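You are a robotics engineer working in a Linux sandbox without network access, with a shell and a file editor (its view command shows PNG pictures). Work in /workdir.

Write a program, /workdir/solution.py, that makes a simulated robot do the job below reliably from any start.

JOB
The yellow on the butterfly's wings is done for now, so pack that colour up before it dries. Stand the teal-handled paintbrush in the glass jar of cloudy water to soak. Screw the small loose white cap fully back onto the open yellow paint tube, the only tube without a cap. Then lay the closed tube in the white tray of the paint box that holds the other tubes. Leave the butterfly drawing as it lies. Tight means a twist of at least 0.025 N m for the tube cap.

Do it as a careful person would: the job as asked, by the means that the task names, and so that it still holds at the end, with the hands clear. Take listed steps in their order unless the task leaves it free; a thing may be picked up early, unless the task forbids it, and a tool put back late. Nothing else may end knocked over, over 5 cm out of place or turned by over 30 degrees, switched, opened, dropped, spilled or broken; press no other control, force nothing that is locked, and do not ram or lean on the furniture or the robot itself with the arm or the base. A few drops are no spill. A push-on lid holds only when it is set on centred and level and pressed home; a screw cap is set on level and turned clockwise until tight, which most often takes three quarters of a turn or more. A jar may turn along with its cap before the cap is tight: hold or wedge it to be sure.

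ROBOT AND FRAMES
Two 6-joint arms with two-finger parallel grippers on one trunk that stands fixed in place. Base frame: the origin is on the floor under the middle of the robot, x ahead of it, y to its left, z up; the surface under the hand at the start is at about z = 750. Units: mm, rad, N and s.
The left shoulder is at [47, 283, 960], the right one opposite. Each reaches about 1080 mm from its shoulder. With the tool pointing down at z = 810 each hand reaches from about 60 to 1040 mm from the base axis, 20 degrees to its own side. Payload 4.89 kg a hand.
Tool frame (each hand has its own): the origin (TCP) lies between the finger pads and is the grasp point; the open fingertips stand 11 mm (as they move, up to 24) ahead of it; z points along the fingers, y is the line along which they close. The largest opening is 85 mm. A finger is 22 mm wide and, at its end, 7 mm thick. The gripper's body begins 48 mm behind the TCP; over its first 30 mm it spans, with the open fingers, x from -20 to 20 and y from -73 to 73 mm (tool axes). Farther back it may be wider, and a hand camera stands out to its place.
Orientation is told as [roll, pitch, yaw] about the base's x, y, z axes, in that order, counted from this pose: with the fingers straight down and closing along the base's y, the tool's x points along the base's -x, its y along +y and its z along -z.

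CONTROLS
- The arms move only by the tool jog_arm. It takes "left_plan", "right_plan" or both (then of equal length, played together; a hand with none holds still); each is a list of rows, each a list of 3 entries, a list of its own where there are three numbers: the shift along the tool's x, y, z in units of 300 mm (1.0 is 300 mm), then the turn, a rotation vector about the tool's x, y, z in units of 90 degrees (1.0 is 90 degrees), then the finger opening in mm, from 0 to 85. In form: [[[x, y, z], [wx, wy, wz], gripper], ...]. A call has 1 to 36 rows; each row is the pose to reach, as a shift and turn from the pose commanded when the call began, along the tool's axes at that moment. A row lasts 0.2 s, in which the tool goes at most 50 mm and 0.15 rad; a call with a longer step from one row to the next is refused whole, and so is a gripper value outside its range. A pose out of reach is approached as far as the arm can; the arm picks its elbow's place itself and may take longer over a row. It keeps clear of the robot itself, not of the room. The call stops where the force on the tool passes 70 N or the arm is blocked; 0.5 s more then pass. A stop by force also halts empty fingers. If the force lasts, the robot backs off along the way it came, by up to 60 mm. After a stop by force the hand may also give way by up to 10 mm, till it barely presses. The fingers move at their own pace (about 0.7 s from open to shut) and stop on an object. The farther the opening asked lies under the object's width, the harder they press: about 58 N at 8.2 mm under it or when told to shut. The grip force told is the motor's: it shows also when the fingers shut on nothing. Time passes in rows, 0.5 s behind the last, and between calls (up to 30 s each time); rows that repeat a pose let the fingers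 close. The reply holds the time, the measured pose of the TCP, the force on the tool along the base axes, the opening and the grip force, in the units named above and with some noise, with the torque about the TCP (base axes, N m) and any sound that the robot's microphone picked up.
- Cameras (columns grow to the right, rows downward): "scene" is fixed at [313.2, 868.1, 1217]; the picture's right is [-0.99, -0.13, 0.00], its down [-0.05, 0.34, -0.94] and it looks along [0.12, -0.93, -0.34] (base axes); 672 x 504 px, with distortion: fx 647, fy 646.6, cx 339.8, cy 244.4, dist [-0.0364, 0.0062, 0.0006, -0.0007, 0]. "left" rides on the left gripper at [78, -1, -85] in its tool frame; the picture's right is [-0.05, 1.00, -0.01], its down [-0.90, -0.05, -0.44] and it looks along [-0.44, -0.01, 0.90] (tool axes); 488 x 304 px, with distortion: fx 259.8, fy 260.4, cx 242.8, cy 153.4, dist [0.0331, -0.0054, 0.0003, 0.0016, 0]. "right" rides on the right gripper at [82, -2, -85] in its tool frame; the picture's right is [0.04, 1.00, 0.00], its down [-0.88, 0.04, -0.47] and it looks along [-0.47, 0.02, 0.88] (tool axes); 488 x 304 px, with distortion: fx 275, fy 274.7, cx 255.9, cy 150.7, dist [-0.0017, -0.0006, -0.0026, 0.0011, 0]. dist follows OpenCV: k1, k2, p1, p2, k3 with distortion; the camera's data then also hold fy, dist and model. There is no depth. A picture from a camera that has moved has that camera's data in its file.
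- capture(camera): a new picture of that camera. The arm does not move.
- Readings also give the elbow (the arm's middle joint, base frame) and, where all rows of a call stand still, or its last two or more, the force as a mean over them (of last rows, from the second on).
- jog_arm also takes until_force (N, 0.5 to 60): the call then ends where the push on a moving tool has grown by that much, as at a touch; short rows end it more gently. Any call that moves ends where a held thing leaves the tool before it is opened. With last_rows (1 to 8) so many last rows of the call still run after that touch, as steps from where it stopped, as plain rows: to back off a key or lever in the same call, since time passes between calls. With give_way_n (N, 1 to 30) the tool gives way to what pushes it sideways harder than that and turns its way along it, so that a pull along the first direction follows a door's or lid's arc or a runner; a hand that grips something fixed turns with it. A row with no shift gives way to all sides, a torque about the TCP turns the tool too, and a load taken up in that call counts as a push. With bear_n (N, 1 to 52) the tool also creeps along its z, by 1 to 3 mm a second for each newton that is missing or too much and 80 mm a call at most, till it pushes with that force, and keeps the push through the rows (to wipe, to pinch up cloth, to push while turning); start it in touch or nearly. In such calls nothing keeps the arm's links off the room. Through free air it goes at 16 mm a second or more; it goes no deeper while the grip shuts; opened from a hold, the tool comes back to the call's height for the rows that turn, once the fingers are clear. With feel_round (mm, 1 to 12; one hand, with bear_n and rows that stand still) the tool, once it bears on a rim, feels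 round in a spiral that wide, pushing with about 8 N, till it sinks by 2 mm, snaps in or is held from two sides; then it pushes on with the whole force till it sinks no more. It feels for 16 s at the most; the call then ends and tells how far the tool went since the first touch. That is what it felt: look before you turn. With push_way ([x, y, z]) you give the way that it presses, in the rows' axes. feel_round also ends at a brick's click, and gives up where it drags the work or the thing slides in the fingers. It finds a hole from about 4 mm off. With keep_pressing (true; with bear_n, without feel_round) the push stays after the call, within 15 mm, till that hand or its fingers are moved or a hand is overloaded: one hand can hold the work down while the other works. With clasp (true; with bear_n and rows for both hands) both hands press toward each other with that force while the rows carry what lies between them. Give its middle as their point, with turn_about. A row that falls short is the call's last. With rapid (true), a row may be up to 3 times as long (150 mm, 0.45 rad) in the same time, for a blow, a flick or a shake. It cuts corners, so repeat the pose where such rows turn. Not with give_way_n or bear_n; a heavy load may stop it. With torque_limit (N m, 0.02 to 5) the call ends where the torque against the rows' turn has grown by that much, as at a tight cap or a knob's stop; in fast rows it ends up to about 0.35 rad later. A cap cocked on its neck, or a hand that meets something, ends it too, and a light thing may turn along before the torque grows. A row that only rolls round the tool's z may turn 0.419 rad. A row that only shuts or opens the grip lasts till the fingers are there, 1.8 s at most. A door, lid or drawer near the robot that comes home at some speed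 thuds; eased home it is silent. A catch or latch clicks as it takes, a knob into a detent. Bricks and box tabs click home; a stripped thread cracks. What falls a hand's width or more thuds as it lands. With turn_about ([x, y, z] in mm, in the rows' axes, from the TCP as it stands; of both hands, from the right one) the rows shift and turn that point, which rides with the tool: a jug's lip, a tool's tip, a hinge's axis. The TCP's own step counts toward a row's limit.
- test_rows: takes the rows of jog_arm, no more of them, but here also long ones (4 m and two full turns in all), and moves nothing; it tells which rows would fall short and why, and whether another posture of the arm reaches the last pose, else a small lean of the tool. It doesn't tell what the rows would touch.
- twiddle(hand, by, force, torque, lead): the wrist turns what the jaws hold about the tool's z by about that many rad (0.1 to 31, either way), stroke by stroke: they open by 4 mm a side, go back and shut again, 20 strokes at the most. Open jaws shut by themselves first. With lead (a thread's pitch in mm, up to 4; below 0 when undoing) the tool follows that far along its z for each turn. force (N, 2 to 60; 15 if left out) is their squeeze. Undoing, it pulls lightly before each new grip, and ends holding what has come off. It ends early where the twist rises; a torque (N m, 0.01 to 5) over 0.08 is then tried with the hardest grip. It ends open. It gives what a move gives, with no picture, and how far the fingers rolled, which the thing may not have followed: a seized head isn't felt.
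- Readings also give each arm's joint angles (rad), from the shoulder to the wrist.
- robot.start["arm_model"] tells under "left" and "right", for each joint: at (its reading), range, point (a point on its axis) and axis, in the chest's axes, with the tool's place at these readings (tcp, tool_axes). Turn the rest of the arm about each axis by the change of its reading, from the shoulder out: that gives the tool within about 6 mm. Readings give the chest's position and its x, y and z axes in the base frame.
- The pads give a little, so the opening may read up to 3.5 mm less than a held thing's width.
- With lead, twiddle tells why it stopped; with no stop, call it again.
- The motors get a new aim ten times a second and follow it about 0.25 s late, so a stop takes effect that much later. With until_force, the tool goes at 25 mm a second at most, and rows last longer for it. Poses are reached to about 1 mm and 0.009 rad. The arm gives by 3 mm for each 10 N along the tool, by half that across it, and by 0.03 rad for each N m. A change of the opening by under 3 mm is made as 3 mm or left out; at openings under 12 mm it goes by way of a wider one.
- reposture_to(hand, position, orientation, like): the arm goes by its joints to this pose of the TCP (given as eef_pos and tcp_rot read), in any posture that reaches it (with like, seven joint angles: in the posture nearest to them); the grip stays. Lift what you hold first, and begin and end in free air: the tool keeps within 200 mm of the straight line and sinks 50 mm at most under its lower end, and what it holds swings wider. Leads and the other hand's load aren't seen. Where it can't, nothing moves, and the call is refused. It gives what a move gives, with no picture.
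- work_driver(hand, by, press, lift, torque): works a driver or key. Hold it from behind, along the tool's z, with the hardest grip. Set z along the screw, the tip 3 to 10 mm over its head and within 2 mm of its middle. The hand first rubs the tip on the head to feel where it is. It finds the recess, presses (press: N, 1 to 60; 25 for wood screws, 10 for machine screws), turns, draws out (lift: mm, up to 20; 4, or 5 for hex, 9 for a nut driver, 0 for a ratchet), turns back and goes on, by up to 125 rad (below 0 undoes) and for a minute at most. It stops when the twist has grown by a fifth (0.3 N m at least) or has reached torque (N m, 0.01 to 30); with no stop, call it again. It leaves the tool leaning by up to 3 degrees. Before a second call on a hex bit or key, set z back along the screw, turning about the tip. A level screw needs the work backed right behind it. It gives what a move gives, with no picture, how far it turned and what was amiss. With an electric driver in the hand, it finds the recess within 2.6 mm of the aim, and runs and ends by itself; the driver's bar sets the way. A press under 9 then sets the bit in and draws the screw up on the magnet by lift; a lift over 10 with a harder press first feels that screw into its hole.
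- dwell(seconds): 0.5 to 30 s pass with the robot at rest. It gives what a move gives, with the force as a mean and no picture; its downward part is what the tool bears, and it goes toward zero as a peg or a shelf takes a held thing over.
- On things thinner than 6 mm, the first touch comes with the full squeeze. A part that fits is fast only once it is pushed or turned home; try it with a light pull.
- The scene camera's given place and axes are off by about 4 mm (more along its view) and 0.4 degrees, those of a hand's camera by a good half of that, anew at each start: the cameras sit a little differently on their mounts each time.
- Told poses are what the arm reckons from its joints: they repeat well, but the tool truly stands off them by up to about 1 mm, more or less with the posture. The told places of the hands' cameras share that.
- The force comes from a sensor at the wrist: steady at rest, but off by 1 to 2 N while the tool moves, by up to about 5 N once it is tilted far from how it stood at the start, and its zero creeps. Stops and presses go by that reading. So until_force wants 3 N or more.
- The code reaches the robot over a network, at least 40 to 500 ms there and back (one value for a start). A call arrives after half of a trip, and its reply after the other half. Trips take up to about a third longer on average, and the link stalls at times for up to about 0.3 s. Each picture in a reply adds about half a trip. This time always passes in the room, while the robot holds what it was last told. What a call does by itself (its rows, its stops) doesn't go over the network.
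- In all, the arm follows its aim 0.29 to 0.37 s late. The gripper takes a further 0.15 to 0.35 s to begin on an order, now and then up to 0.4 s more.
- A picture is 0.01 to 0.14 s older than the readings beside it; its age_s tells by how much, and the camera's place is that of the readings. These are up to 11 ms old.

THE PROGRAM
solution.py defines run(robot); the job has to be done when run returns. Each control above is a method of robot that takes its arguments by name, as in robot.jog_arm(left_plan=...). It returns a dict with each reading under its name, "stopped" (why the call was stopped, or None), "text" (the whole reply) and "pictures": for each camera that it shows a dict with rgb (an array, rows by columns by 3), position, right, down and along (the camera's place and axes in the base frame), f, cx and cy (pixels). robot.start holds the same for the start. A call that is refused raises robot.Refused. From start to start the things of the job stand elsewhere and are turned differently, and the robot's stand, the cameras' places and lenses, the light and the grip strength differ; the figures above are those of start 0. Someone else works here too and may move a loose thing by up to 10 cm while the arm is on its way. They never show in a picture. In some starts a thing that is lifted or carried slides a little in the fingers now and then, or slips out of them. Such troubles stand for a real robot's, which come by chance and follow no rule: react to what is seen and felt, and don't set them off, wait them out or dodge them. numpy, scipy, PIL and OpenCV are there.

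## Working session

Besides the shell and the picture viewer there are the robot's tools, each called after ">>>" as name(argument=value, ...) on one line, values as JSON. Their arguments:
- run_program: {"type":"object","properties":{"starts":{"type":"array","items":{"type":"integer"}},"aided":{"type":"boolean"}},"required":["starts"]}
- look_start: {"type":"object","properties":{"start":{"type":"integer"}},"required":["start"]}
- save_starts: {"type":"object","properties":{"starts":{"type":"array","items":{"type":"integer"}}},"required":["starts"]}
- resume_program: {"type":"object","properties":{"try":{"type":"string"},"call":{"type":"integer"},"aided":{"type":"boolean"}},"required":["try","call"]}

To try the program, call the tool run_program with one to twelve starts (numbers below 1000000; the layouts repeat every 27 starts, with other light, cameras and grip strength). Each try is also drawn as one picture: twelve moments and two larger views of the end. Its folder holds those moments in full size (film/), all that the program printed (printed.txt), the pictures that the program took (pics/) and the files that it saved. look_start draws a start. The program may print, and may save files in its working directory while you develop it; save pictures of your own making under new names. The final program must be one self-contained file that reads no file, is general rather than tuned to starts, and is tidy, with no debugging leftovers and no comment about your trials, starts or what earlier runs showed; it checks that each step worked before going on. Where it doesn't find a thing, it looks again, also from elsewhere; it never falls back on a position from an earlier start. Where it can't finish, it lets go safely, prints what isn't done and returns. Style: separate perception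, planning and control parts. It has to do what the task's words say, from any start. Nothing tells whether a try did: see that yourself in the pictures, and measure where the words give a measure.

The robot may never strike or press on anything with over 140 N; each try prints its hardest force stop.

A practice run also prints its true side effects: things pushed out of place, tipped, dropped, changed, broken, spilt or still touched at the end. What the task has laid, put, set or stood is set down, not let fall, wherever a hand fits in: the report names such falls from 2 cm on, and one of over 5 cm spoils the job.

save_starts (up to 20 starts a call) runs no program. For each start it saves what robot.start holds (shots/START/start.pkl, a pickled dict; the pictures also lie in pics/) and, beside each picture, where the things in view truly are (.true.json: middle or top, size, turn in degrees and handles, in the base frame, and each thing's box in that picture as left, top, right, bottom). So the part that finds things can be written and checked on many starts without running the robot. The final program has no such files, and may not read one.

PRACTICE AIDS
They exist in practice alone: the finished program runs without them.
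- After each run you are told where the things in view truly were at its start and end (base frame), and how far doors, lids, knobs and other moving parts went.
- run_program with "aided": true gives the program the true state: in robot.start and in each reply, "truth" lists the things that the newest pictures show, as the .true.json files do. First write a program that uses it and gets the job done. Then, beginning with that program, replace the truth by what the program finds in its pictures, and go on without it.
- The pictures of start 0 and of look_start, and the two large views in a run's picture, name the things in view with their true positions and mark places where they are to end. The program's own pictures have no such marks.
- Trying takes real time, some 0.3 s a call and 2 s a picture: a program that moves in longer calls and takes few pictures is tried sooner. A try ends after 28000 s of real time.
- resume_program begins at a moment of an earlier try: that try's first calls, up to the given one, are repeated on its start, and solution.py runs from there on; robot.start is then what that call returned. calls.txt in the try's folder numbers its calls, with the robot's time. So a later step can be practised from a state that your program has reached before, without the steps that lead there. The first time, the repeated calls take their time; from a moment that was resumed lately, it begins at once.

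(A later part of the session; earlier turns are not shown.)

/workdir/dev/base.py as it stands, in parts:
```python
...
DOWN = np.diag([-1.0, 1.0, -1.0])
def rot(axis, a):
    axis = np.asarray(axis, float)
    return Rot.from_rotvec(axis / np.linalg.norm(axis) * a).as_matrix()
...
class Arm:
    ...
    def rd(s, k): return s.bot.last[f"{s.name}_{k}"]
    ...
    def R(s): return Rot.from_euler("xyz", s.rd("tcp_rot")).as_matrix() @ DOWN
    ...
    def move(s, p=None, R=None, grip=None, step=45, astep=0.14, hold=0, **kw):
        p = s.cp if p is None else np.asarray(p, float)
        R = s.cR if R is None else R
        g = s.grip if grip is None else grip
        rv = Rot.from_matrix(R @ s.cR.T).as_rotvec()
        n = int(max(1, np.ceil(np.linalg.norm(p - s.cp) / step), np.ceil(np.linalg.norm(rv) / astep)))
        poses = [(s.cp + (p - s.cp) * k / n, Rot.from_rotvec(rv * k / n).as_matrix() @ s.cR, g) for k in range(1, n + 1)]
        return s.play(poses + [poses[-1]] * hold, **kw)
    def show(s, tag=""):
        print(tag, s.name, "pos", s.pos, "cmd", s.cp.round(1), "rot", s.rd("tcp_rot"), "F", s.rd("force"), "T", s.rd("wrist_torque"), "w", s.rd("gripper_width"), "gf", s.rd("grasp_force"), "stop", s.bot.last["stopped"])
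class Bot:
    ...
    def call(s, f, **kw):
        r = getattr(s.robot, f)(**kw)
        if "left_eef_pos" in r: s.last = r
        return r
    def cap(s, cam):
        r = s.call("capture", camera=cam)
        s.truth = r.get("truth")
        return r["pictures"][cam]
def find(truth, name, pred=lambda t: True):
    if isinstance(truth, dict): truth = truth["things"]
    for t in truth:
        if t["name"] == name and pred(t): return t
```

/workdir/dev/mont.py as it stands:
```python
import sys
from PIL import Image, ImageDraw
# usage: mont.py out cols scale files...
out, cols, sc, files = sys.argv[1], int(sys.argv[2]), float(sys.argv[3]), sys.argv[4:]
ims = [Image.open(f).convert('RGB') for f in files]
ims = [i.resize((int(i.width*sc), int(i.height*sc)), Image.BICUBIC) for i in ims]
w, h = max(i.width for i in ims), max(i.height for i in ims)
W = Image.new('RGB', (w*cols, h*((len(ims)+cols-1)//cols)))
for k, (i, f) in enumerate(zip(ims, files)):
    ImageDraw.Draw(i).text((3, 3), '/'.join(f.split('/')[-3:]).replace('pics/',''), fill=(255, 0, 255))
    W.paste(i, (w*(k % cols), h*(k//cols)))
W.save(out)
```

View /tmp/a.png

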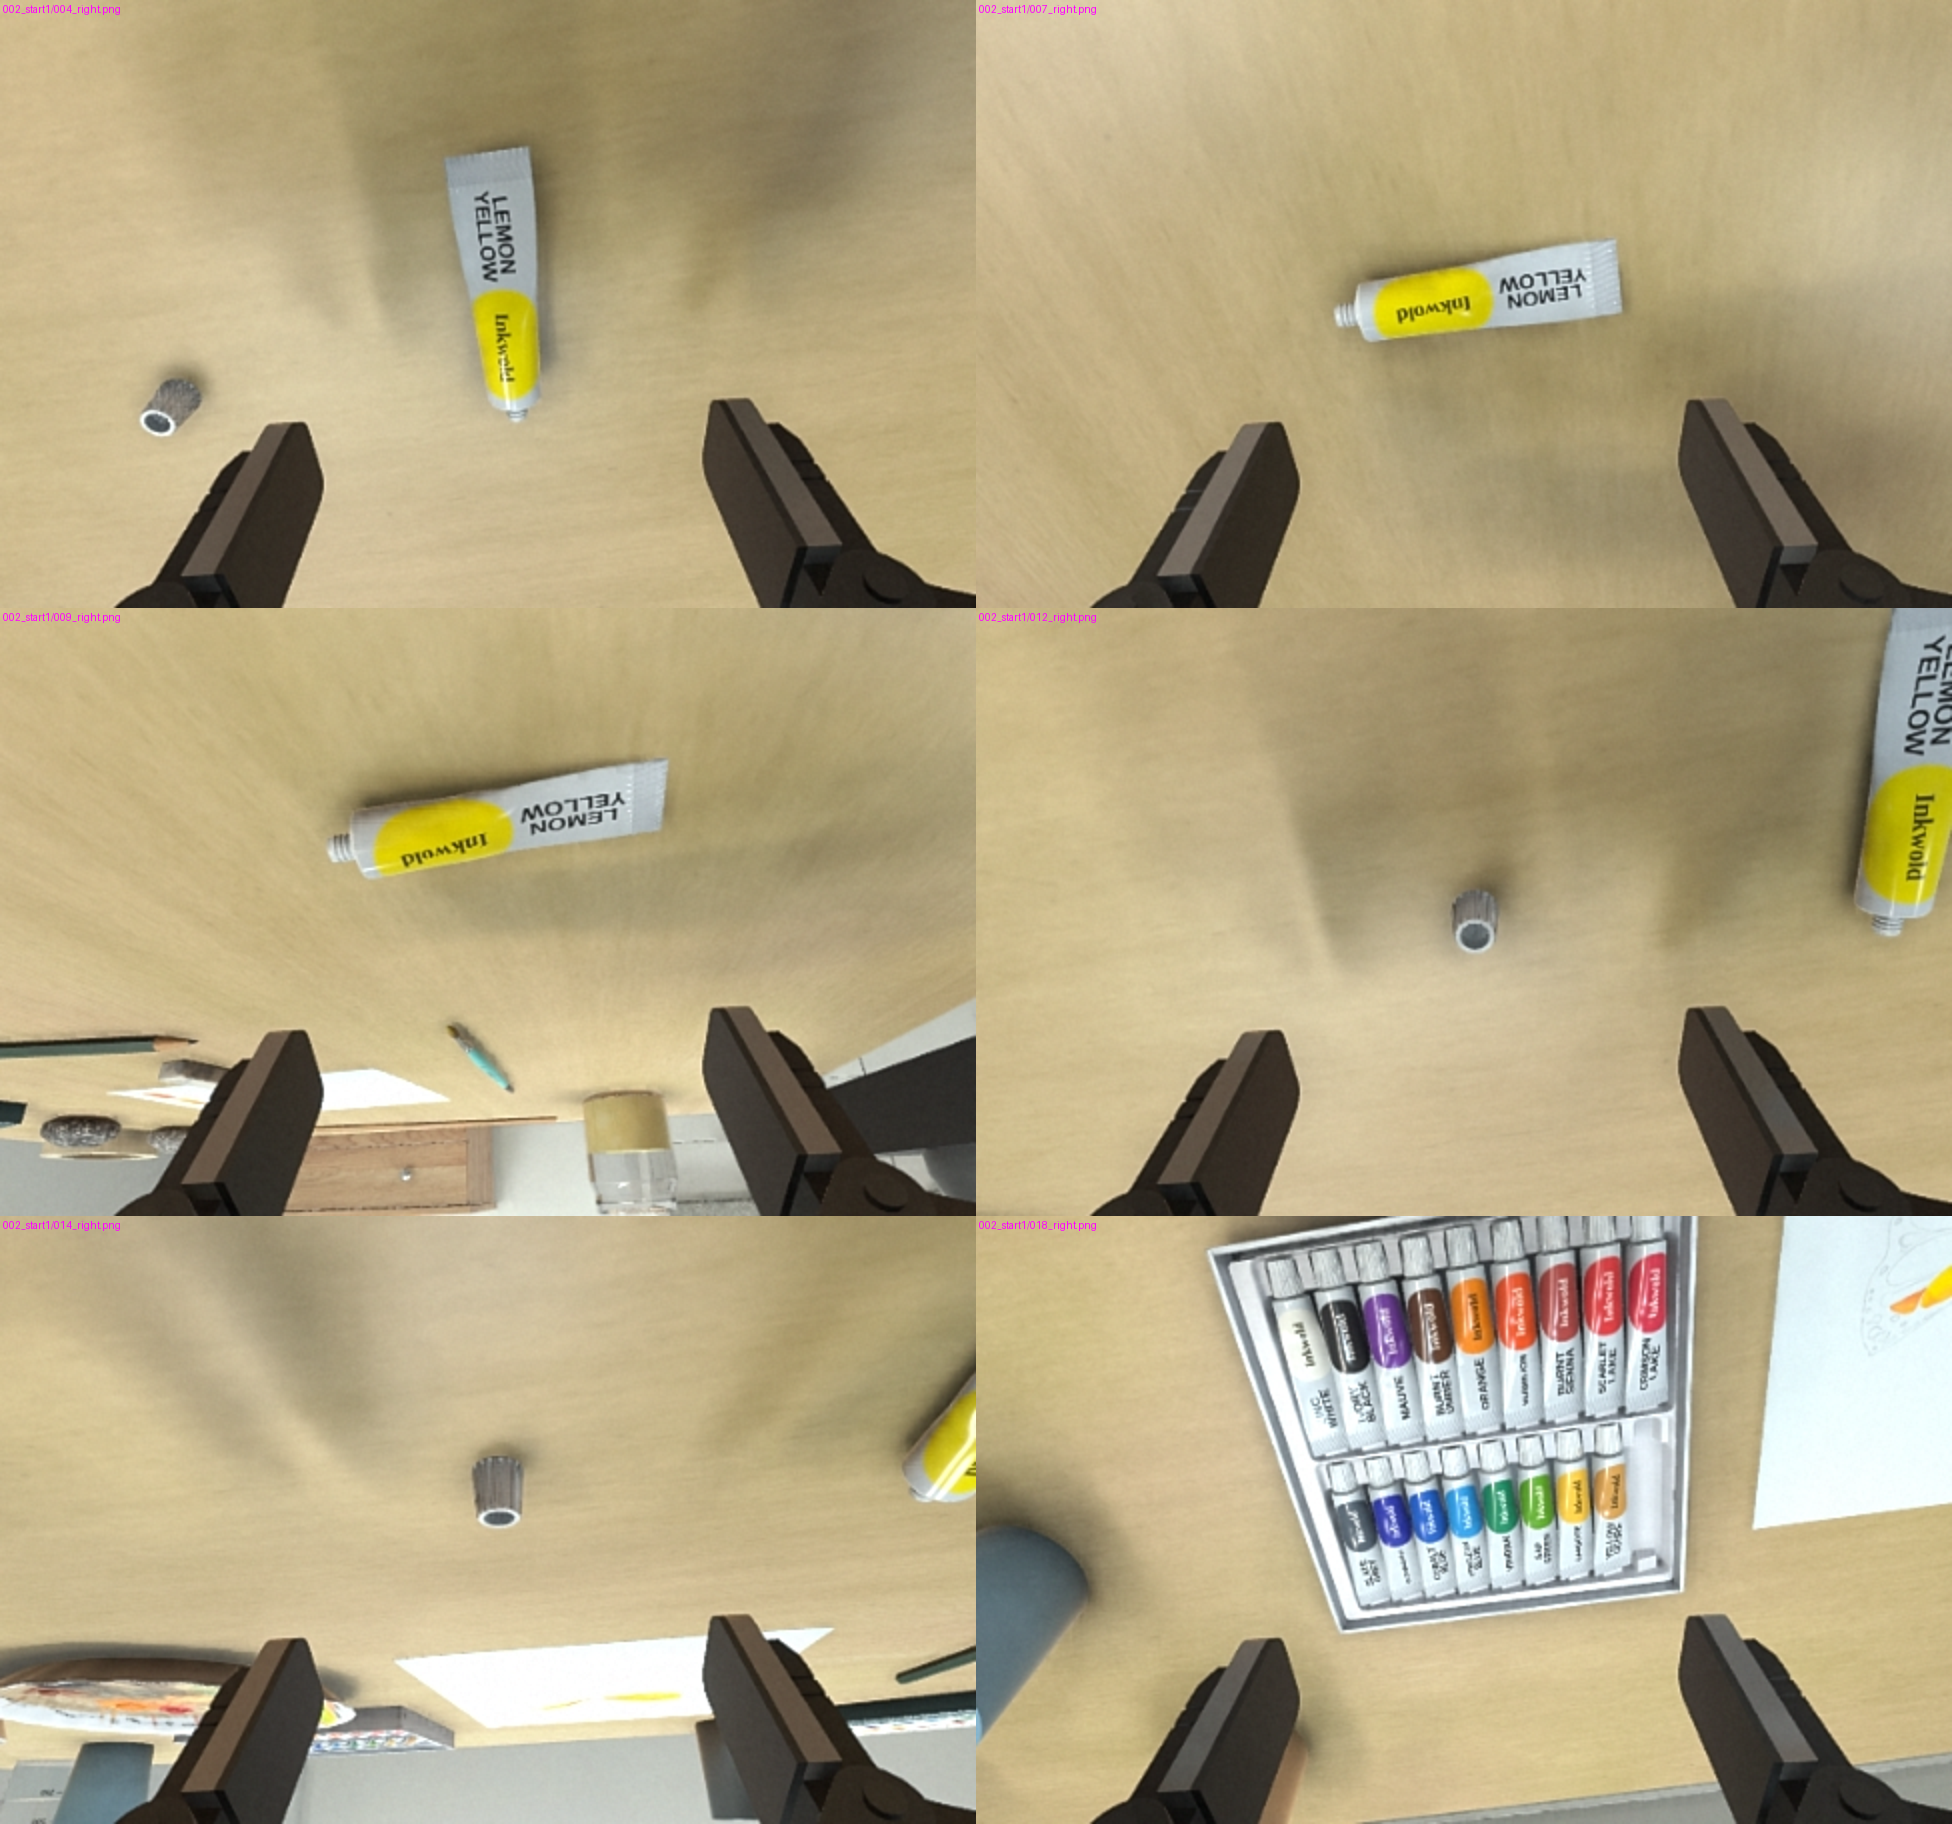

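View /tmp/b.png

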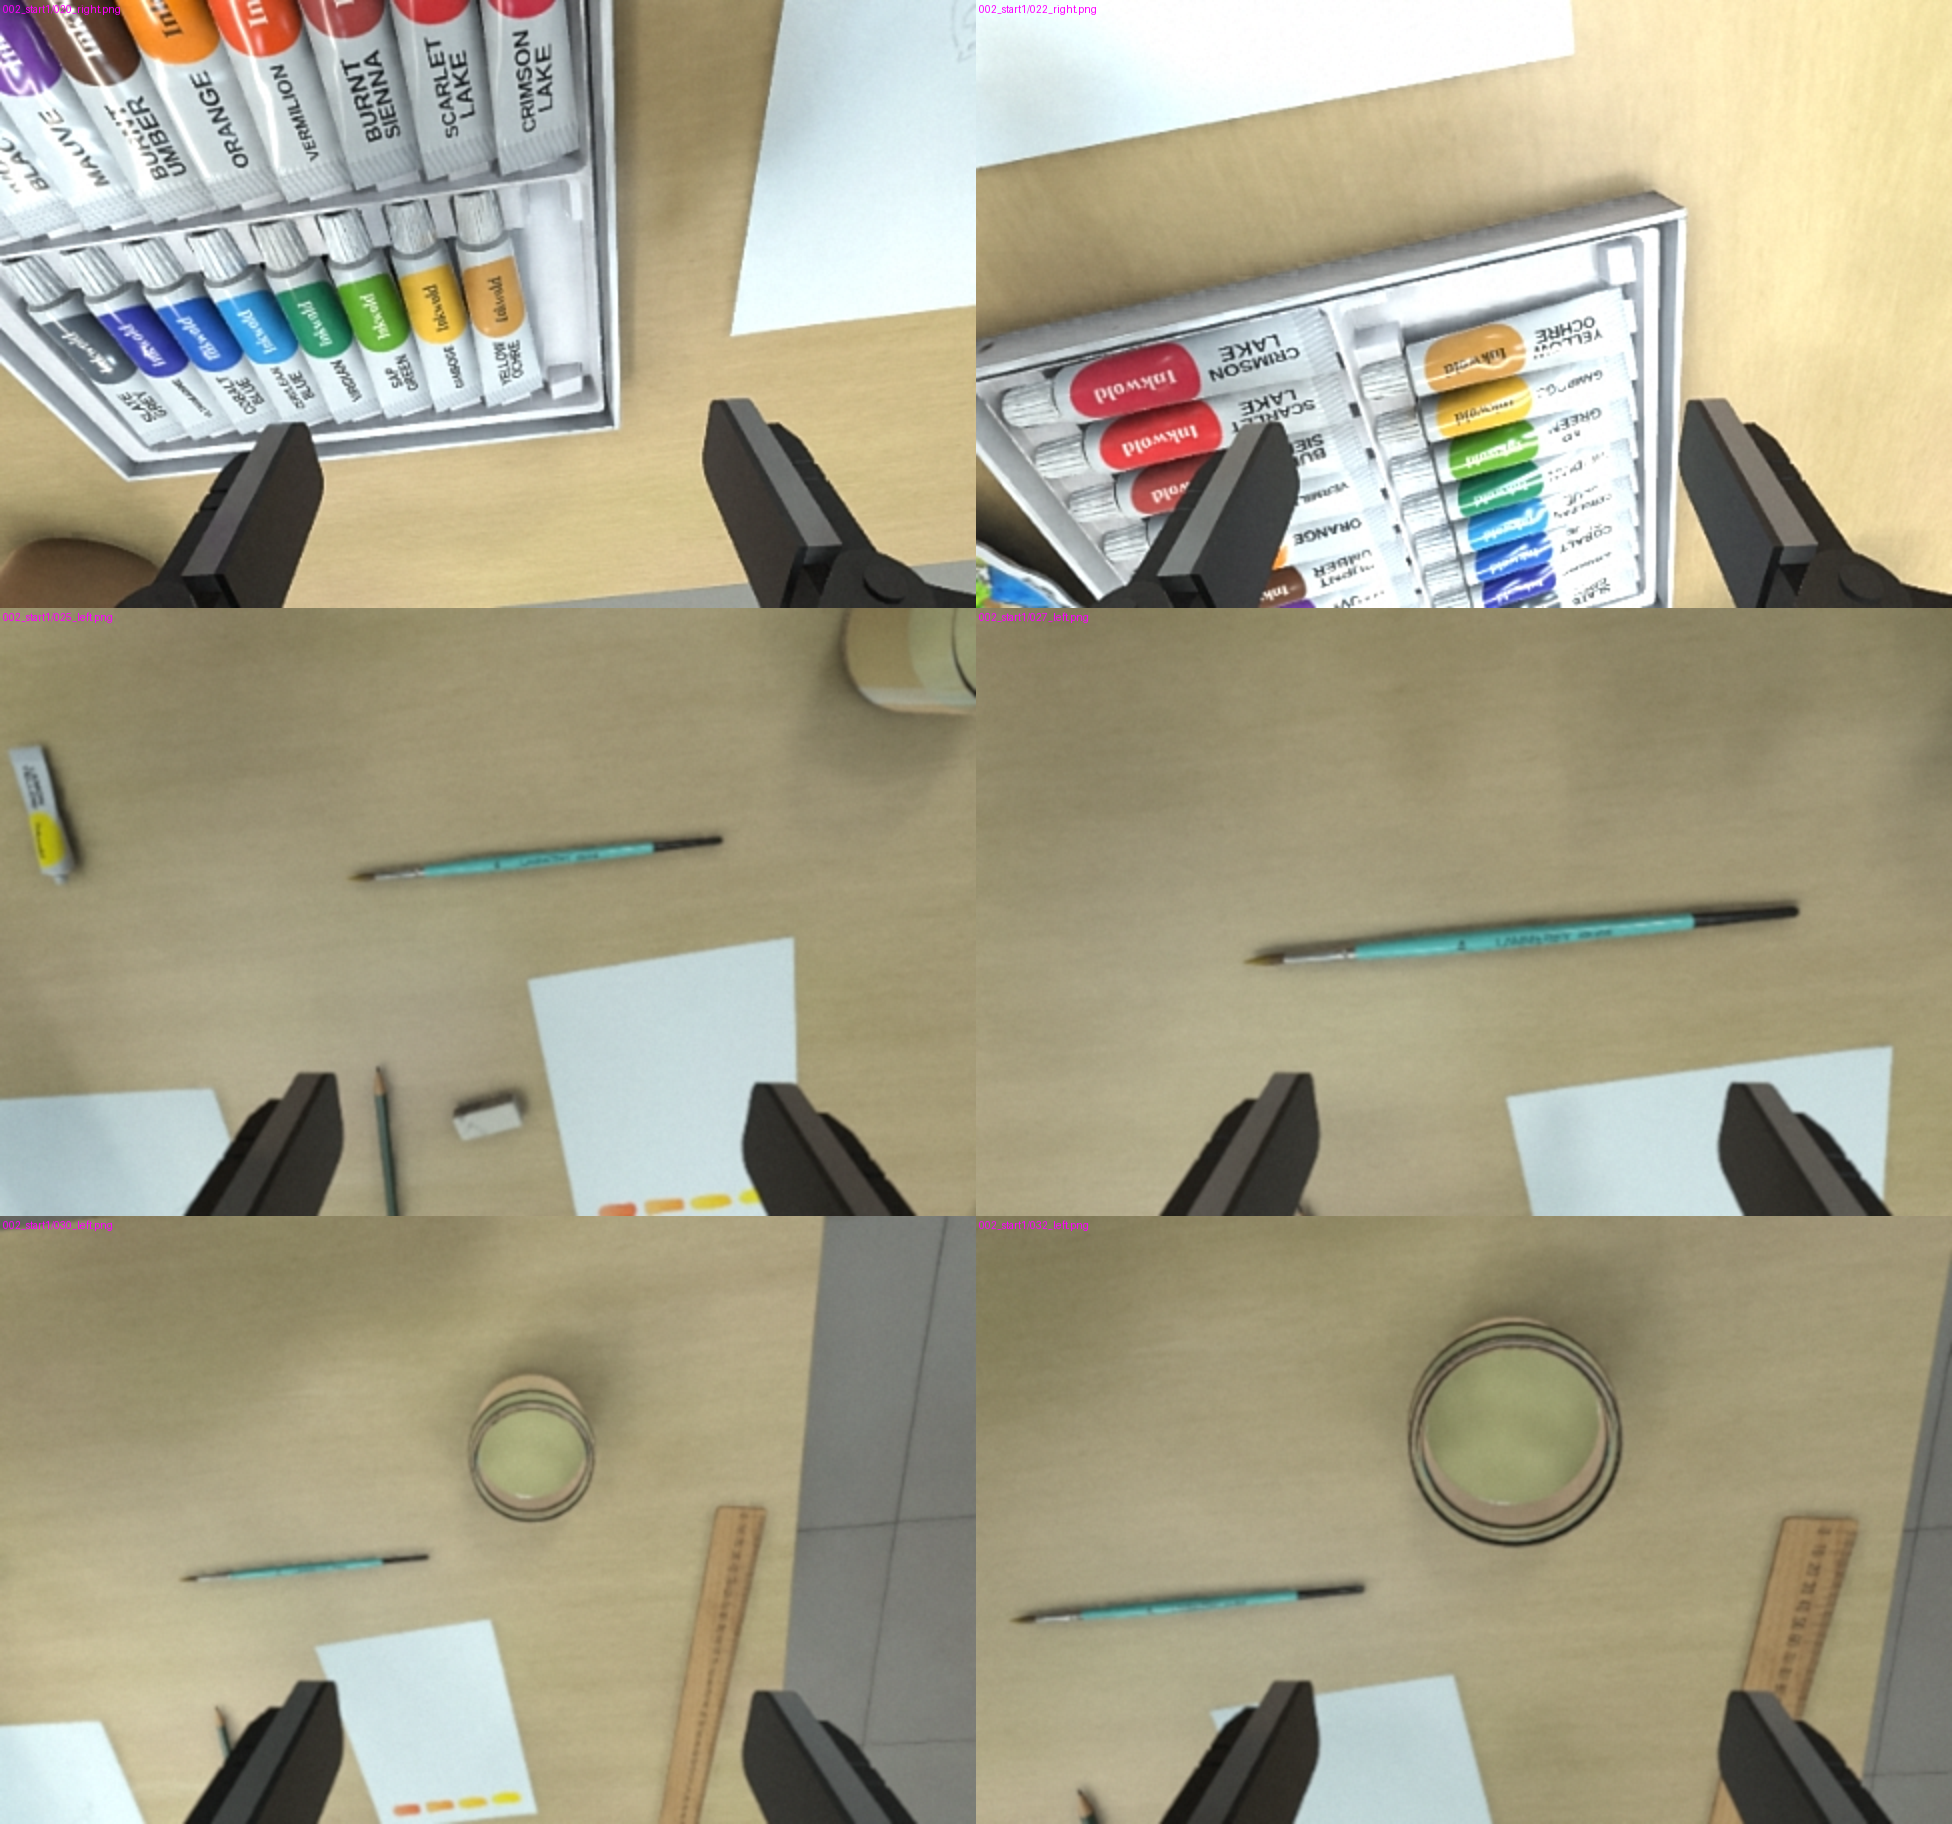

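```bash
cd /workdir; cat dev/base.py > solution.py; cat >> solution.py <<'EOF'
def tr(b, cam, names=("lemon yellow paint tube", "tube cap")):
    b.cap(cam)
    for t in b.truth:
        if t["name"] in names and t["centre"][0] < 700: print("   T", {k: v for k, v in t.items() if k not in ("size",)})
def run(robot):
    b = Bot(robot); L, R = b.L, b.Rr
    t0 = robot.start["truth"]
    T = find(t0, "lemon yellow paint tube"); tube = np.array(T["centre"])
    C = find(t0, "tube cap", lambda t: t["tilt"] < 45); cap = np.array(C["centre"]); table = C["foot_top_z"][0]
    yaw = np.radians(T["yaw"] + 90); d = rot(Z, yaw) @ X
    Rg = rot(Z, yaw) @ DOWN
    p = tube + [-70, -40, 0]
    for g in (85, 30, 14):
        p[2] = table + 34; R.move(p, Rg, grip=g, hold=3); R.show("above")
        p = p.copy(); p[2] = table + 5; r = R.move(p, step=2, until_force=4); R.show(f"touch{g}")
        b.call("dwell", seconds=0.5); R.show("dwell")
        p = p.copy()
    print(r["text"])
    R.move(R.cp + [0, 0, 40], grip=35)
    p = tube + d * 12; p[2] = table + 60; R.move(p, Rg)
    p = p.copy(); p[2] = table + 25.5; R.move(p, step=10, hold=2); R.show("down")
    for g in (18, 15, 12):
        R.move(grip=g, hold=2); R.show(f"g{g}")
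    tr(b, "right")
    R.move(R.cp + [0, 0, 50]); R.show("lift"); tr(b, "right")
    a = np.radians(58)
    Rw = rot(X, a) @ rot(Z, np.pi / 2) @ DOWN
    R.move([480, -260, table + 80], Rw); R.show("park"); tr(b, "right")
    L.move([cap[0], cap[1], table + 200], DOWN, grip=30)
    L.move([cap[0], cap[1], table + 45], DOWN, hold=2); L.show(); tr(b, "left")
    L.move([cap[0], cap[1], table + 27], DOWN, step=10, hold=2); L.show(); tr(b, "left")
    for g in (14, 8):
        L.move(grip=g, hold=2); L.show(f"g{g}")
    tr(b, "left")
    L.move(L.cp + [0, 0, 60]); L.show("lift"); tr(b, "left")
    n = -Rw[:, 0]
    W = np.array([480, -150, table + 80.])
    neck = W + Rw @ [-23, 0, 18]
    Rl = rot(X, a - np.pi / 2) @ DOWN
    L.move(neck + n * 70, Rl); L.show()
    R.move(W); R.show()
    L.move(neck + n * 42, Rl, hold=2); L.show()
    tr(b, "left"); tr(b, "right"); tr(b, "scene")
    for k in (1, 0, -1, -1.8):
        r = L.move(R=Rl @ rot(Z, k * np.pi / 2), hold=2); L.show(f"roll{k}")
        if k: tr(b, "left"); tr(b, "right")
    print(r["text"])
EOF
```

```text
(no output)
```

>>> run_program(starts=[1], aided=true)

```text
start 1: the program ran to its end; ended at 64 s after 46 calls; force stops 0; side effects: tube lemon yellow is still touched; tube lemon yellow/cap is still touched; picture: runs/003_start1/film.png
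truly, at the start (base frame, mm): teal paintbrush middle [487.0, 275.0, 745.0], turned 6.0 degrees; water jar middle [378.0, 449.0, 788.0], turned 40.0 degrees; lemon yellow paint tube middle [464.0, 20.0, 746.0], turned -86.0 degrees; moulded tube tray middle [896.0, -243.0, 749.0], turned -85.0 degrees; butterfly drawing middle [798.0, -20.0, 742.0], its own corners [[641.0, 73.0, 743.0], [658.0, -136.0, 743.0], [954.0, -112.0, 743.0], [937.0, 97.0, 743.0]], 100% lying open; tube cap middle [492.0, -73.0, 748.0], turned -48.0 degrees; eraser middle [656.0, 251.0, 747.0], turned -71.0 degrees; colour test sheet middle [648.0, 368.0, 742.0], its own corners [[531.0, 420.0, 743.0], [560.0, 275.0, 743.0], [766.0, 316.0, 743.0], [737.0, 461.0, 743.0]], 100% lying open; paint-stained palette middle [706.0, -268.0, 750.0], turned -119.0 degrees
truly, at the end (base frame, mm): teal paintbrush middle [487.0, 275.0, 745.0], turned 6.0 degrees; water jar middle [378.0, 449.0, 788.0], turned 40.0 degrees; lemon yellow paint tube middle [479.0, -139.0, 800.0], turned 11.0 degrees; moulded tube tray middle [896.0, -243.0, 749.0], turned -85.0 degrees; butterfly drawing middle [798.0, -20.0, 742.0], its own corners [[641.0, 73.0, 743.0], [658.0, -136.0, 743.0], [954.0, -112.0, 743.0], [937.0, 97.0, 743.0]], 100% lying open; tube cap middle [482.0, -115.0, 846.0], turned 95.0 degrees; paint-stained palette middle [706.0, -268.0, 750.0], turned -119.0 degrees; crimson lake paint tube middle [851.0, -175.0, 751.0], turned 95.0 degrees; scarlet lake paint tube middle [851.0, -192.0, 751.0], turned 95.0 degrees; mixing dish middle [713.0, -439.0, 752.0], turned -36.0 degrees; sketching pencil middle [699.0, 182.0, 745.0], turned -90.0 degrees; burnt sienna paint tube middle [853.0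, -209.0, 751.0], turned 95.0 degrees; orange paint tube middle [856.0, -243.0, 751.0], turned 95.0 degrees; vermilion paint tube middle [855.0, -226.0, 751.0], turned 95.0 degrees; burnt umber paint tube middle [858.0, -260.0, 751.0], turned 95.0 degrees; mauve paint tube middle [859.0, -277.0, 751.0], turned 95.0 degrees
t_top_z': [764.0, 836.0]}
   T {'name': 'tube cap', 'centre': [480.0, -113.0, 846.0], 'yaw': -143.0, 'tilt': 32, 'foot_top_z': [837.0, 856.0]}
roll0 left pos [ 480.2 -100.2  867.9] cmd [ 480.  -100.3  867.6] rot [-0.559, 0.0, 0.003] F [0.2, -0.9, -1.3] T [-0.02, 0.01, 0.04] w 9.2 gf 53.2 stop None
roll-1 left pos [ 480.2 -100.1  867.9] cmd [ 480.  -100.3  867.6] rot [0.002, 0.558, 1.567] F [0.3, -1.4, -1.4] T [0.02, 0.04, 0.02] w 9.2 gf 52.1 stop None
   T {'name': 'lemon yellow paint tube', 'centre': [479.0, -139.0, 800.0], 'yaw': 10.0, 'tilt': 27, 'foot_top_z': [764.0, 836.0]}
   T {'name': 'tube cap', 'centre': [480.0, -115.0, 846.0], 'yaw': 38.0, 'tilt': 33, 'foot_top_z': [837.0, 856.0]}
   T {'name': 'lemon yellow paint tube', 'centre': [479.0, -139.0, 800.0], 'yaw': 10.0, 'tilt': 27, 'foot_top_z': [764.0, 836.0]}
   T {'name': 'tube cap', 'centre': [480.0, -115.0, 846.0], 'yaw': 38.0, 'tilt': 33, 'foot_top_z': [837.0, 856.0]}
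roll-1.8 left pos [ 480.7 -100.3  867.3] cmd [ 480.  -100.3  867.6] rot [0.459, 0.332, 2.55] F [0.6, -0.9, -1.2] T [-0.02, 0.08, 0.0] w 9.2 gf 52.5 stop None
   T {'name': 'lemon yellow paint tube', 'centre': [479.0, -139.0, 800.0], 'yaw': 11.0, 'tilt': 27, 'foot_top_z': [764.0, 836.0]}
   T {'name': 'tube cap', 'centre': [482.0, -115.0, 846.0], 'yaw': 95.0, 'tilt': 30, 'foot_top_z': [837.0, 854.0]}
   T {'name': 'lemon yellow paint tube', 'centre': [479.0, -139.0, 800.0], 'yaw': 11.0, 'tilt': 27, 'foot_top_z': [764.0, 836.0]}
   T {'name': 'tube cap', 'centre': [482.0, -115.0, 846.0], 'yaw': 95.0, 'tilt': 30, 'foot_top_z': [838.0, 854.0]}
clock: 63.6
left_eef_pos: [480.7, -100.3, 867.3]
left_tcp_rot: [0.459, 0.332, 2.55]
left_force: [0.6, -0.9, -1.2]
left_wrist_torque: [-0.02, 0.08, 0.0]
left_gripper_width: 9.2
left_grasp_force: 52.5
left_joint angles: [0.513, 0.494, 0.0, 1.913, 2.7, 1.089, 3.06]
left_elbow: [232.0, 314.9, 1334.0]
left hand out of reach, approached as far as the arm can: row 7 (row 7: joint 6 at its end (1 is at the shoulder); short by 1.0 mm and 0.07 rad)
right_eef_pos: [478.3, -150.2, 821.3]
right_tcp_rot: [-0.004, -1.016, 1.571]
right_force: [0.2, 0.9, 0.0]
right_wrist_torque: [-0.04, -0.07, 0.07]
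right_gripper_width: 15.2
right_grasp_force: 21.2
right_joint angles: [-0.171, 0.433, 0.0, 2.382, 2.555, 0.576, -1.88]
right_elbow: [236.9, -443.0, 1346.0]
left joints allow a turn about the tool's z of: [6.109, 0.0]
chest position: [0.1, -0.2, 960.0]
chest axes: [[1.0, 0.0, 0.0], [0.0, 1.0, 0.0], [0.0, 0.0, 1.0]]
```

```bash
cd /workdir; grep -v -E "^(left|right)_|^chest" runs/003_start1/printed.txt | cut -c1-200 | head -44; P=runs/003_start1/pics; ls $P/*.png | xargs -n1 basename | tr '\n' ' '; python3 dev/mont.py /tmp/a.png 4 1 $(ls $P/*.png | grep -v 000_ | grep -v scene)
```

```text
above right pos [393.6 -19.8 776.5] cmd [394. -20. 776.] rot [0.003, -0.002, 0.066] F [-0.2, 0.1, 0.0] T [-0.02, -0.02, 0.0] w 85.2 gf 0.1 stop None
touch85 right pos [393.8 -19.6 752.5] cmd [393.8 -19.6 752.5] rot [0.002, -0.002, 0.066] F [-0.2, 0.2, 0.9] T [-0.04, -0.06, 0.01] w 85.2 gf 0.5 stop stopped in row 14 (right hand): the force on the t
dwell right pos [393.8 -19.6 752.5] cmd [393.8 -19.6 752.5] rot [0.003, -0.002, 0.066] F [-0.2, 0.0, 0.4] T [0.0, -0.06, 0.03] w 85.2 gf 0.2 stop None
above right pos [394.  -19.4 776.1] cmd [394. -20. 776.] rot [-0.004, 0.002, 0.074] F [-0.4, 0.1, -0.3] T [-0.01, -0.09, -0.01] w 30.0 gf 0.1 stop None
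touch30 right pos [394.  -19.5 765. ] cmd [394.  -19.5 765. ] rot [-0.002, 0.002, 0.074] F [-0.3, -0.3, 0.4] T [0.05, -0.08, 0.02] w 30.0 gf 0.1 stop stopped in row 8 (right hand): the force on the to
dwell right pos [394.  -19.5 765. ] cmd [394.  -19.5 765. ] rot [-0.004, 0.002, 0.074] F [-0.3, 0.0, 0.4] T [0.01, -0.08, 0.03] w 30.0 gf 0.1 stop None
above right pos [394.2 -20.5 776. ] cmd [394. -20. 776.] rot [-0.004, 0.002, 0.074] F [-0.5, -0.2, -0.7] T [0.04, -0.09, 0.0] w 13.7 gf 0.0 stop None
touch14 right pos [394.3 -20.6 765.9] cmd [394.3 -20.6 765.9] rot [-0.002, 0.002, 0.074] F [-0.2, -0.3, 1.0] T [0.03, -0.06, 0.03] w 14.0 gf 0.1 stop stopped in row 8 (right hand): the force on the to
dwell right pos [394.3 -20.5 765.9] cmd [394.3 -20.6 765.9] rot [-0.004, 0.002, 0.074] F [-0.4, -0.1, 0.7] T [0.01, -0.07, 0.03] w 14.0 gf 0.1 stop None
clock: 16.1
right joints allow a turn about the tool's z of: [2.443, -3.491]
stopped in row 8 (right hand): the force on the tool changed by as much as was asked; the commanded pose now lies on the row's line, as far along as the tool got
down right pos [475.8  20.4 767.4] cmd [476.   20.8 767.5] rot [0.004, -0.003, 0.065] F [0.0, -0.2, 0.2] T [0.03, -0.01, 0.02] w 34.8 gf 0.0 stop None
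g18 right pos [475.8  20.4 767.4] cmd [476.   20.8 767.5] rot [0.004, -0.003, 0.065] F [-0.4, 0.2, 0.2] T [-0.02, -0.08, 0.02] w 17.6 gf 0.1 stop None
g15 right pos [475.8  20.4 767.4] cmd [476.   20.8 767.5] rot [0.004, -0.003, 0.065] F [-0.5, -0.2, 0.2] T [0.03, -0.07, 0.02] w 16.0 gf 7.2 stop None
g12 right pos [475.8  20.4 767.5] cmd [476.   20.8 767.5] rot [0.004, -0.003, 0.065] F [-0.4, -0.1, 0.0] T [0.02, -0.08, 0.02] w 15.2 gf 30.2 stop None
   T {'name': 'lemon yellow paint tube', 'centre': [464.0, 20.0, 747.0], 'yaw': -87.0, 'tilt': 85, 'foot_top_z': [735.0, 758.0]}
   T {'name': 'tube cap', 'centre': [492.0, -73.0, 748.0], 'yaw': -48.0, 'tilt': 0, 'foot_top_z': [742.0, 754.0]}
lift right pos [476.2  20.6 817.5] cmd [476.   20.8 817.5] rot [0.007, 0.002, 0.065] F [-0.3, 0.1, -0.1] T [-0.01, -0.05, 0.0] w 15.2 gf 21.9 stop None
   T {'name': 'lemon yellow paint tube', 'centre': [464.0, 20.0, 796.0], 'yaw': -86.0, 'tilt': 85, 'foot_top_z': [784.0, 808.0]}
   T {'name': 'tube cap', 'centre': [492.0, -73.0, 748.0], 'yaw': -48.0, 'tilt': 0, 'foot_top_z': [742.0, 754.0]}
park right pos [ 478.3 -260.3  821.5] cmd [ 480. -260.  822.] rot [-0.004, -1.018, 1.569] F [0.3, 1.6, 0.1] T [-0.11, -0.04, 0.06] w 15.2 gf 21.7 stop None
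   T {'name': 'lemon yellow paint tube', 'centre': [478.0, -249.0, 800.0], 'yaw': 10.0, 'tilt': 27, 'foot_top_z': [764.0, 835.0]}
   T {'name': 'tube cap', 'centre': [492.0, -73.0, 748.0], 'yaw': -48.0, 'tilt': 0, 'foot_top_z': [742.0, 754.0]}
 left pos [492.5 -72.3 787.6] cmd [492. -73. 787.] rot [-0.001, 0.003, 0.002] F [0.2, 0.2, 0.1] T [-0.02, 0.04, -0.01] w 29.6 gf 0.1 stop None
   T {'name': 'lemon yellow paint tube', 'centre': [478.0, -249.0, 800.0], 'yaw': 10.0, 'tilt': 27, 'foot_top_z': [764.0, 835.0]}
   T {'name': 'tube cap', 'centre': [492.0, -73.0, 748.0], 'yaw': -48.0, 'tilt': 0, 'foot_top_z': [742.0, 754.0]}
 left pos [492.4 -73.  769.3] cmd [492. -73. 769.] rot [-0.001, 0.003, 0.002] F [-0.1, 0.2, 0.1] T [-0.01, -0.01, 0.01] w 29.6 gf 0.0 stop None
   T {'name': 'lemon yellow paint tube', 'centre': [478.0, -249.0, 800.0], 'yaw': 10.0, 'tilt': 27, 'foot_top_z': [764.0, 835.0]}
   T {'name': 'tube cap', 'centre': [492.0, -73.0, 748.0], 'yaw': -48.0, 'tilt': 0, 'foot_top_z': [742.0, 754.0]}
g14 left pos [492.4 -73.1 769.3] cmd [492. -73. 769.] rot [-0.001, 0.003, 0.002] F [0.3, -0.2, 0.1] T [0.03, 0.05, 0.01] w 13.7 gf 0.1 stop None
g8 left pos [492.3 -73.1 769.5] cmd [492. -73. 769.] rot [-0.001, 0.003, 0.002] F [0.0, -0.3, 0.9] T [0.03, 0.03, 0.01] w 10.0 gf 13.1 stop None
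   T {'name': 'lemon yellow paint tube', 'centre': [478.0, -249.0, 800.0], 'yaw': 10.0, 'tilt': 27, 'foot_top_z': [764.0, 835.0]}
   T {'name': 'tube cap', 'centre': [492.0, -73.0, 748.0], 'yaw': -48.0, 'tilt': 1, 'foot_top_z': [742.0, 754.0]}
lift left pos [492.4 -73.1 829. ] cmd [492. -73. 829.] rot [-0.001, 0.003, 0.002] F [-0.1, -0.4, -0.4] T [0.03, 0.0, -0.01] w 10.0 gf 13.5 stop None
   T {'name': 'lemon yellow paint tube', 'centre': [478.0, -249.0, 800.0], 'yaw': 10.0, 'tilt': 27, 'foot_top_z': [764.0, 835.0]}
   T {'name': 'tube cap', 'centre': [491.0, -74.0, 808.0], 'yaw': -48.0, 'tilt': 1, 'foot_top_z': [801.0, 814.0]}
 left pos [479.9 -85.7 891.8] cmd [480.  -85.5 891.3] rot [-0.555, 0.0, -0.003] F [0.4, -1.1, -1.2] T [0.02, 0.07, -0.02] w 9.6 gf 54.3 stop None
 right pos [ 478.4 -150.3  821.2] cmd [ 480. -150.  822.] rot [-0.005, -1.016, 1.571] F [0.3, 0.9, 0.3] T [-0.05, -0.08, 0.04] w 15.2 gf 21.4 stop None
 left pos [ 479.8 -100.3  867.8] cmd [ 480.  -100.3  867.6] rot [-0.555, 0.0, -0.003] F [0.5, -1.1, -1.0] T [0.04, 0.08, 0.0] w 9.6 gf 55.0 stop None
   T {'name': 'lemon yellow paint tube', 'centre': [479.0, -139.0, 800.0], 'yaw': 10.0, 'tilt': 27, 'foot_top_z': [764.0, 836.0]}
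   T {'name': 'tube cap', 'centre': [479.0, -113.0, 848.0], 'yaw': -44.0, 'tilt': 30, 'foot_top_z': [838.0, 857.0]}
   T {'name': 'lemon yellow paint tube', 'centre': [479.0, -139.0, 800.0], 'yaw': 10.0, 'tilt': 27, 'foot_top_z': [764.0, 836.0]}
   T {'name': 'tube cap', 'centre': [479.0, -113.0, 848.0], 'yaw': -44.0, 'tilt': 30, 'foot_top_z': [838.0, 857.0]}
000_left.png 000_right.png 000_scene.png 020_right.png 022_right.png 025_right.png 029_left.png 031_left.png 035_left.png 037_left.png 042_left.png 043_right.png 044_scene.png 046_left.png 047_right.png 051_left.png 052_right.png 055_left.png 056_right.png 
```

View /tmp/a.png

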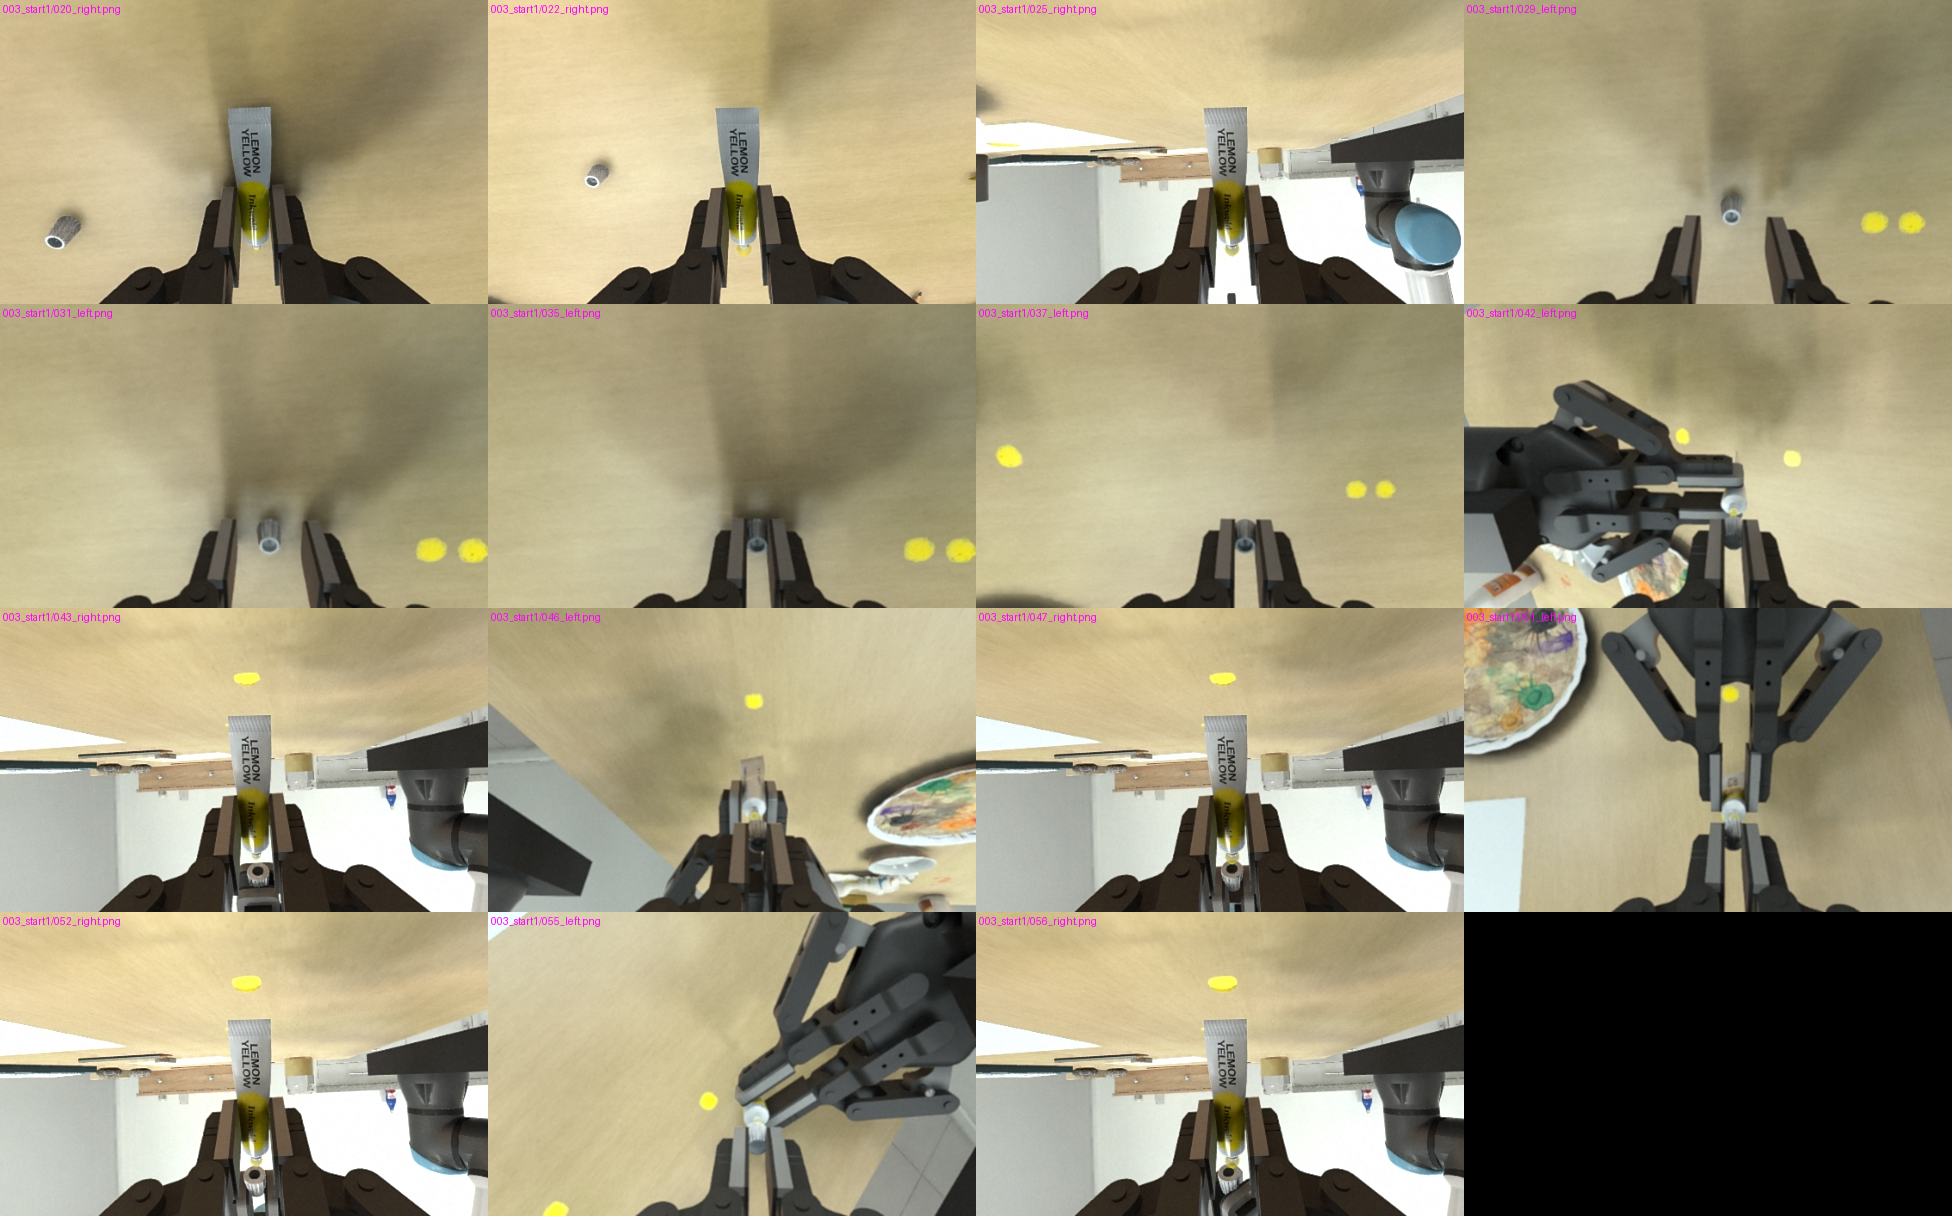

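```bash
cd /workdir; cat dev/base.py > solution.py; cat >> solution.py <<'EOF'
def run(robot):
    b = Bot(robot); L, R = b.L, b.Rr
    t0 = robot.start["truth"]
    T = find(t0, "lemon yellow paint tube"); tube = np.array(T["centre"])
    table = find(t0, "water jar")["foot_top_z"][0]
    yaw = np.radians(T["yaw"] + 90); d = rot(Z, yaw) @ X
    Rg = rot(Z, yaw) @ DOWN
    tube[2] = table
    L.move(tube + d * 45 + [0, 70, 150], rot(X, -0.6) @ rot(Z, -np.pi / 2) @ DOWN)
    L.move(tube + d * 45 + [0, 70, 50])
    R.move(tube + [0, 0, 70], Rg, grip=26)
    b.cap("left")
    for s, g in ((19, 15), (19, 14.5), (19, 14), (19, 13.5), (19, 13), (19, 12.5), (-40, 16), (37, 10), (19, 12), (19, 11)):
        R.move(tube + d * s + [0, 0, 24.8], step=15, hold=1)
        R.move(grip=g + 4); R.move(grip=g, hold=2); a = (R.rd("gripper_width"), R.rd("grasp_force"))
        b.call("dwell", seconds=15); print(s, g, a, R.rd("gripper_width"), R.rd("grasp_force"))
        b.cap("left")
        R.move(grip=26)
EOF
```

```text
(no output)
```

>>> run_program(starts=[1], aided=true)

```text
start 1: the program ran to its end; ended at 220 s after 64 calls; force stops 0; side effects: the hand isn't clear of tube lemon yellow; picture: runs/004_start1/film.png
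truly, at the start (base frame, mm): teal paintbrush middle [487.0, 275.0, 745.0], turned 6.0 degrees; water jar middle [378.0, 449.0, 788.0], turned 40.0 degrees; lemon yellow paint tube middle [464.0, 20.0, 746.0], turned -86.0 degrees; moulded tube tray middle [896.0, -243.0, 749.0], turned -85.0 degrees; butterfly drawing middle [798.0, -20.0, 742.0], its own corners [[641.0, 73.0, 743.0], [658.0, -136.0, 743.0], [954.0, -112.0, 743.0], [937.0, 97.0, 743.0]], 100% lying open; tube cap middle [492.0, -73.0, 748.0], turned -48.0 degrees; eraser middle [656.0, 251.0, 747.0], turned -71.0 degrees; colour test sheet middle [648.0, 368.0, 742.0], its own corners [[531.0, 420.0, 743.0], [560.0, 275.0, 743.0], [766.0, 316.0, 743.0], [737.0, 461.0, 743.0]], 100% lying open; paint-stained palette middle [706.0, -268.0, 750.0], turned -119.0 degrees
truly, at the end (base frame, mm): teal paintbrush middle [487.0, 275.0, 745.0], turned 6.0 degrees; water jar middle [378.0, 449.0, 788.0], turned 40.0 degrees; lemon yellow paint tube middle [464.0, 20.0, 747.0], turned -84.0 degrees; moulded tube tray middle [896.0, -243.0, 749.0], turned -85.0 degrees; butterfly drawing middle [798.0, -20.0, 742.0], its own corners [[641.0, 73.0, 743.0], [658.0, -136.0, 743.0], [954.0, -112.0, 743.0], [937.0, 97.0, 743.0]], 100% lying open; tube cap middle [492.0, -73.0, 748.0], turned -48.0 degrees; eraser middle [656.0, 251.0, 747.0], turned -71.0 degrees; sketching pencil middle [699.0, 182.0, 745.0], turned -90.0 degrees; colour test sheet middle [648.0, 368.0, 742.0], its own corners [[531.0, 420.0, 743.0], [560.0, 275.0, 743.0], [766.0, 316.0, 743.0], [737.0, 461.0, 743.0]], 100% lying open; paint-stained palette middle [706.0, -268.0, 750.0], turned -119.0 degrees; crimson lake paint tube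 middle [851.0, -175.0, 751.0], turned 95.0 degrees; scarlet lake paint tube middle [851.0, -192.0, 751.0], turned 95.0 degrees; burnt sienna paint tube middle [853.0, -209.0, 751.0], turned 95.0 degrees; vermilion paint tube middle [855.0, -226.0, 751.0], turned 95.0 degrees; orange paint tube middle [856.0, -243.0, 751.0], turned 95.0 degrees
19 15 (16.0, 4.0) 15.6 3.7
19 14.5 (15.6, 6.4) 15.6 6.5
19 14 (15.6, 7.5) 15.6 7.9
19 13.5 (23.1, 1.3) 14.4 4.5
19 13 (14.4, 6.4) 14.4 6.2
19 12.5 (15.6, 1.6) 14.0 8.6
-40 16 (16.0, 0.0) 16.4 0.2
37 10 (12.3, 11.1) 12.3 11.6
19 12 (13.7, 16.4) 14.0 12.7
19 11 (13.7, 22.6) 13.7 22.3
```

```bash
cd /workdir; P=runs/004_start1/pics; python3 dev/mont.py /tmp/a.png 4 1 $(ls $P/*.png | grep -v 000_ | grep -v scene)
```

```text
(no output)
```

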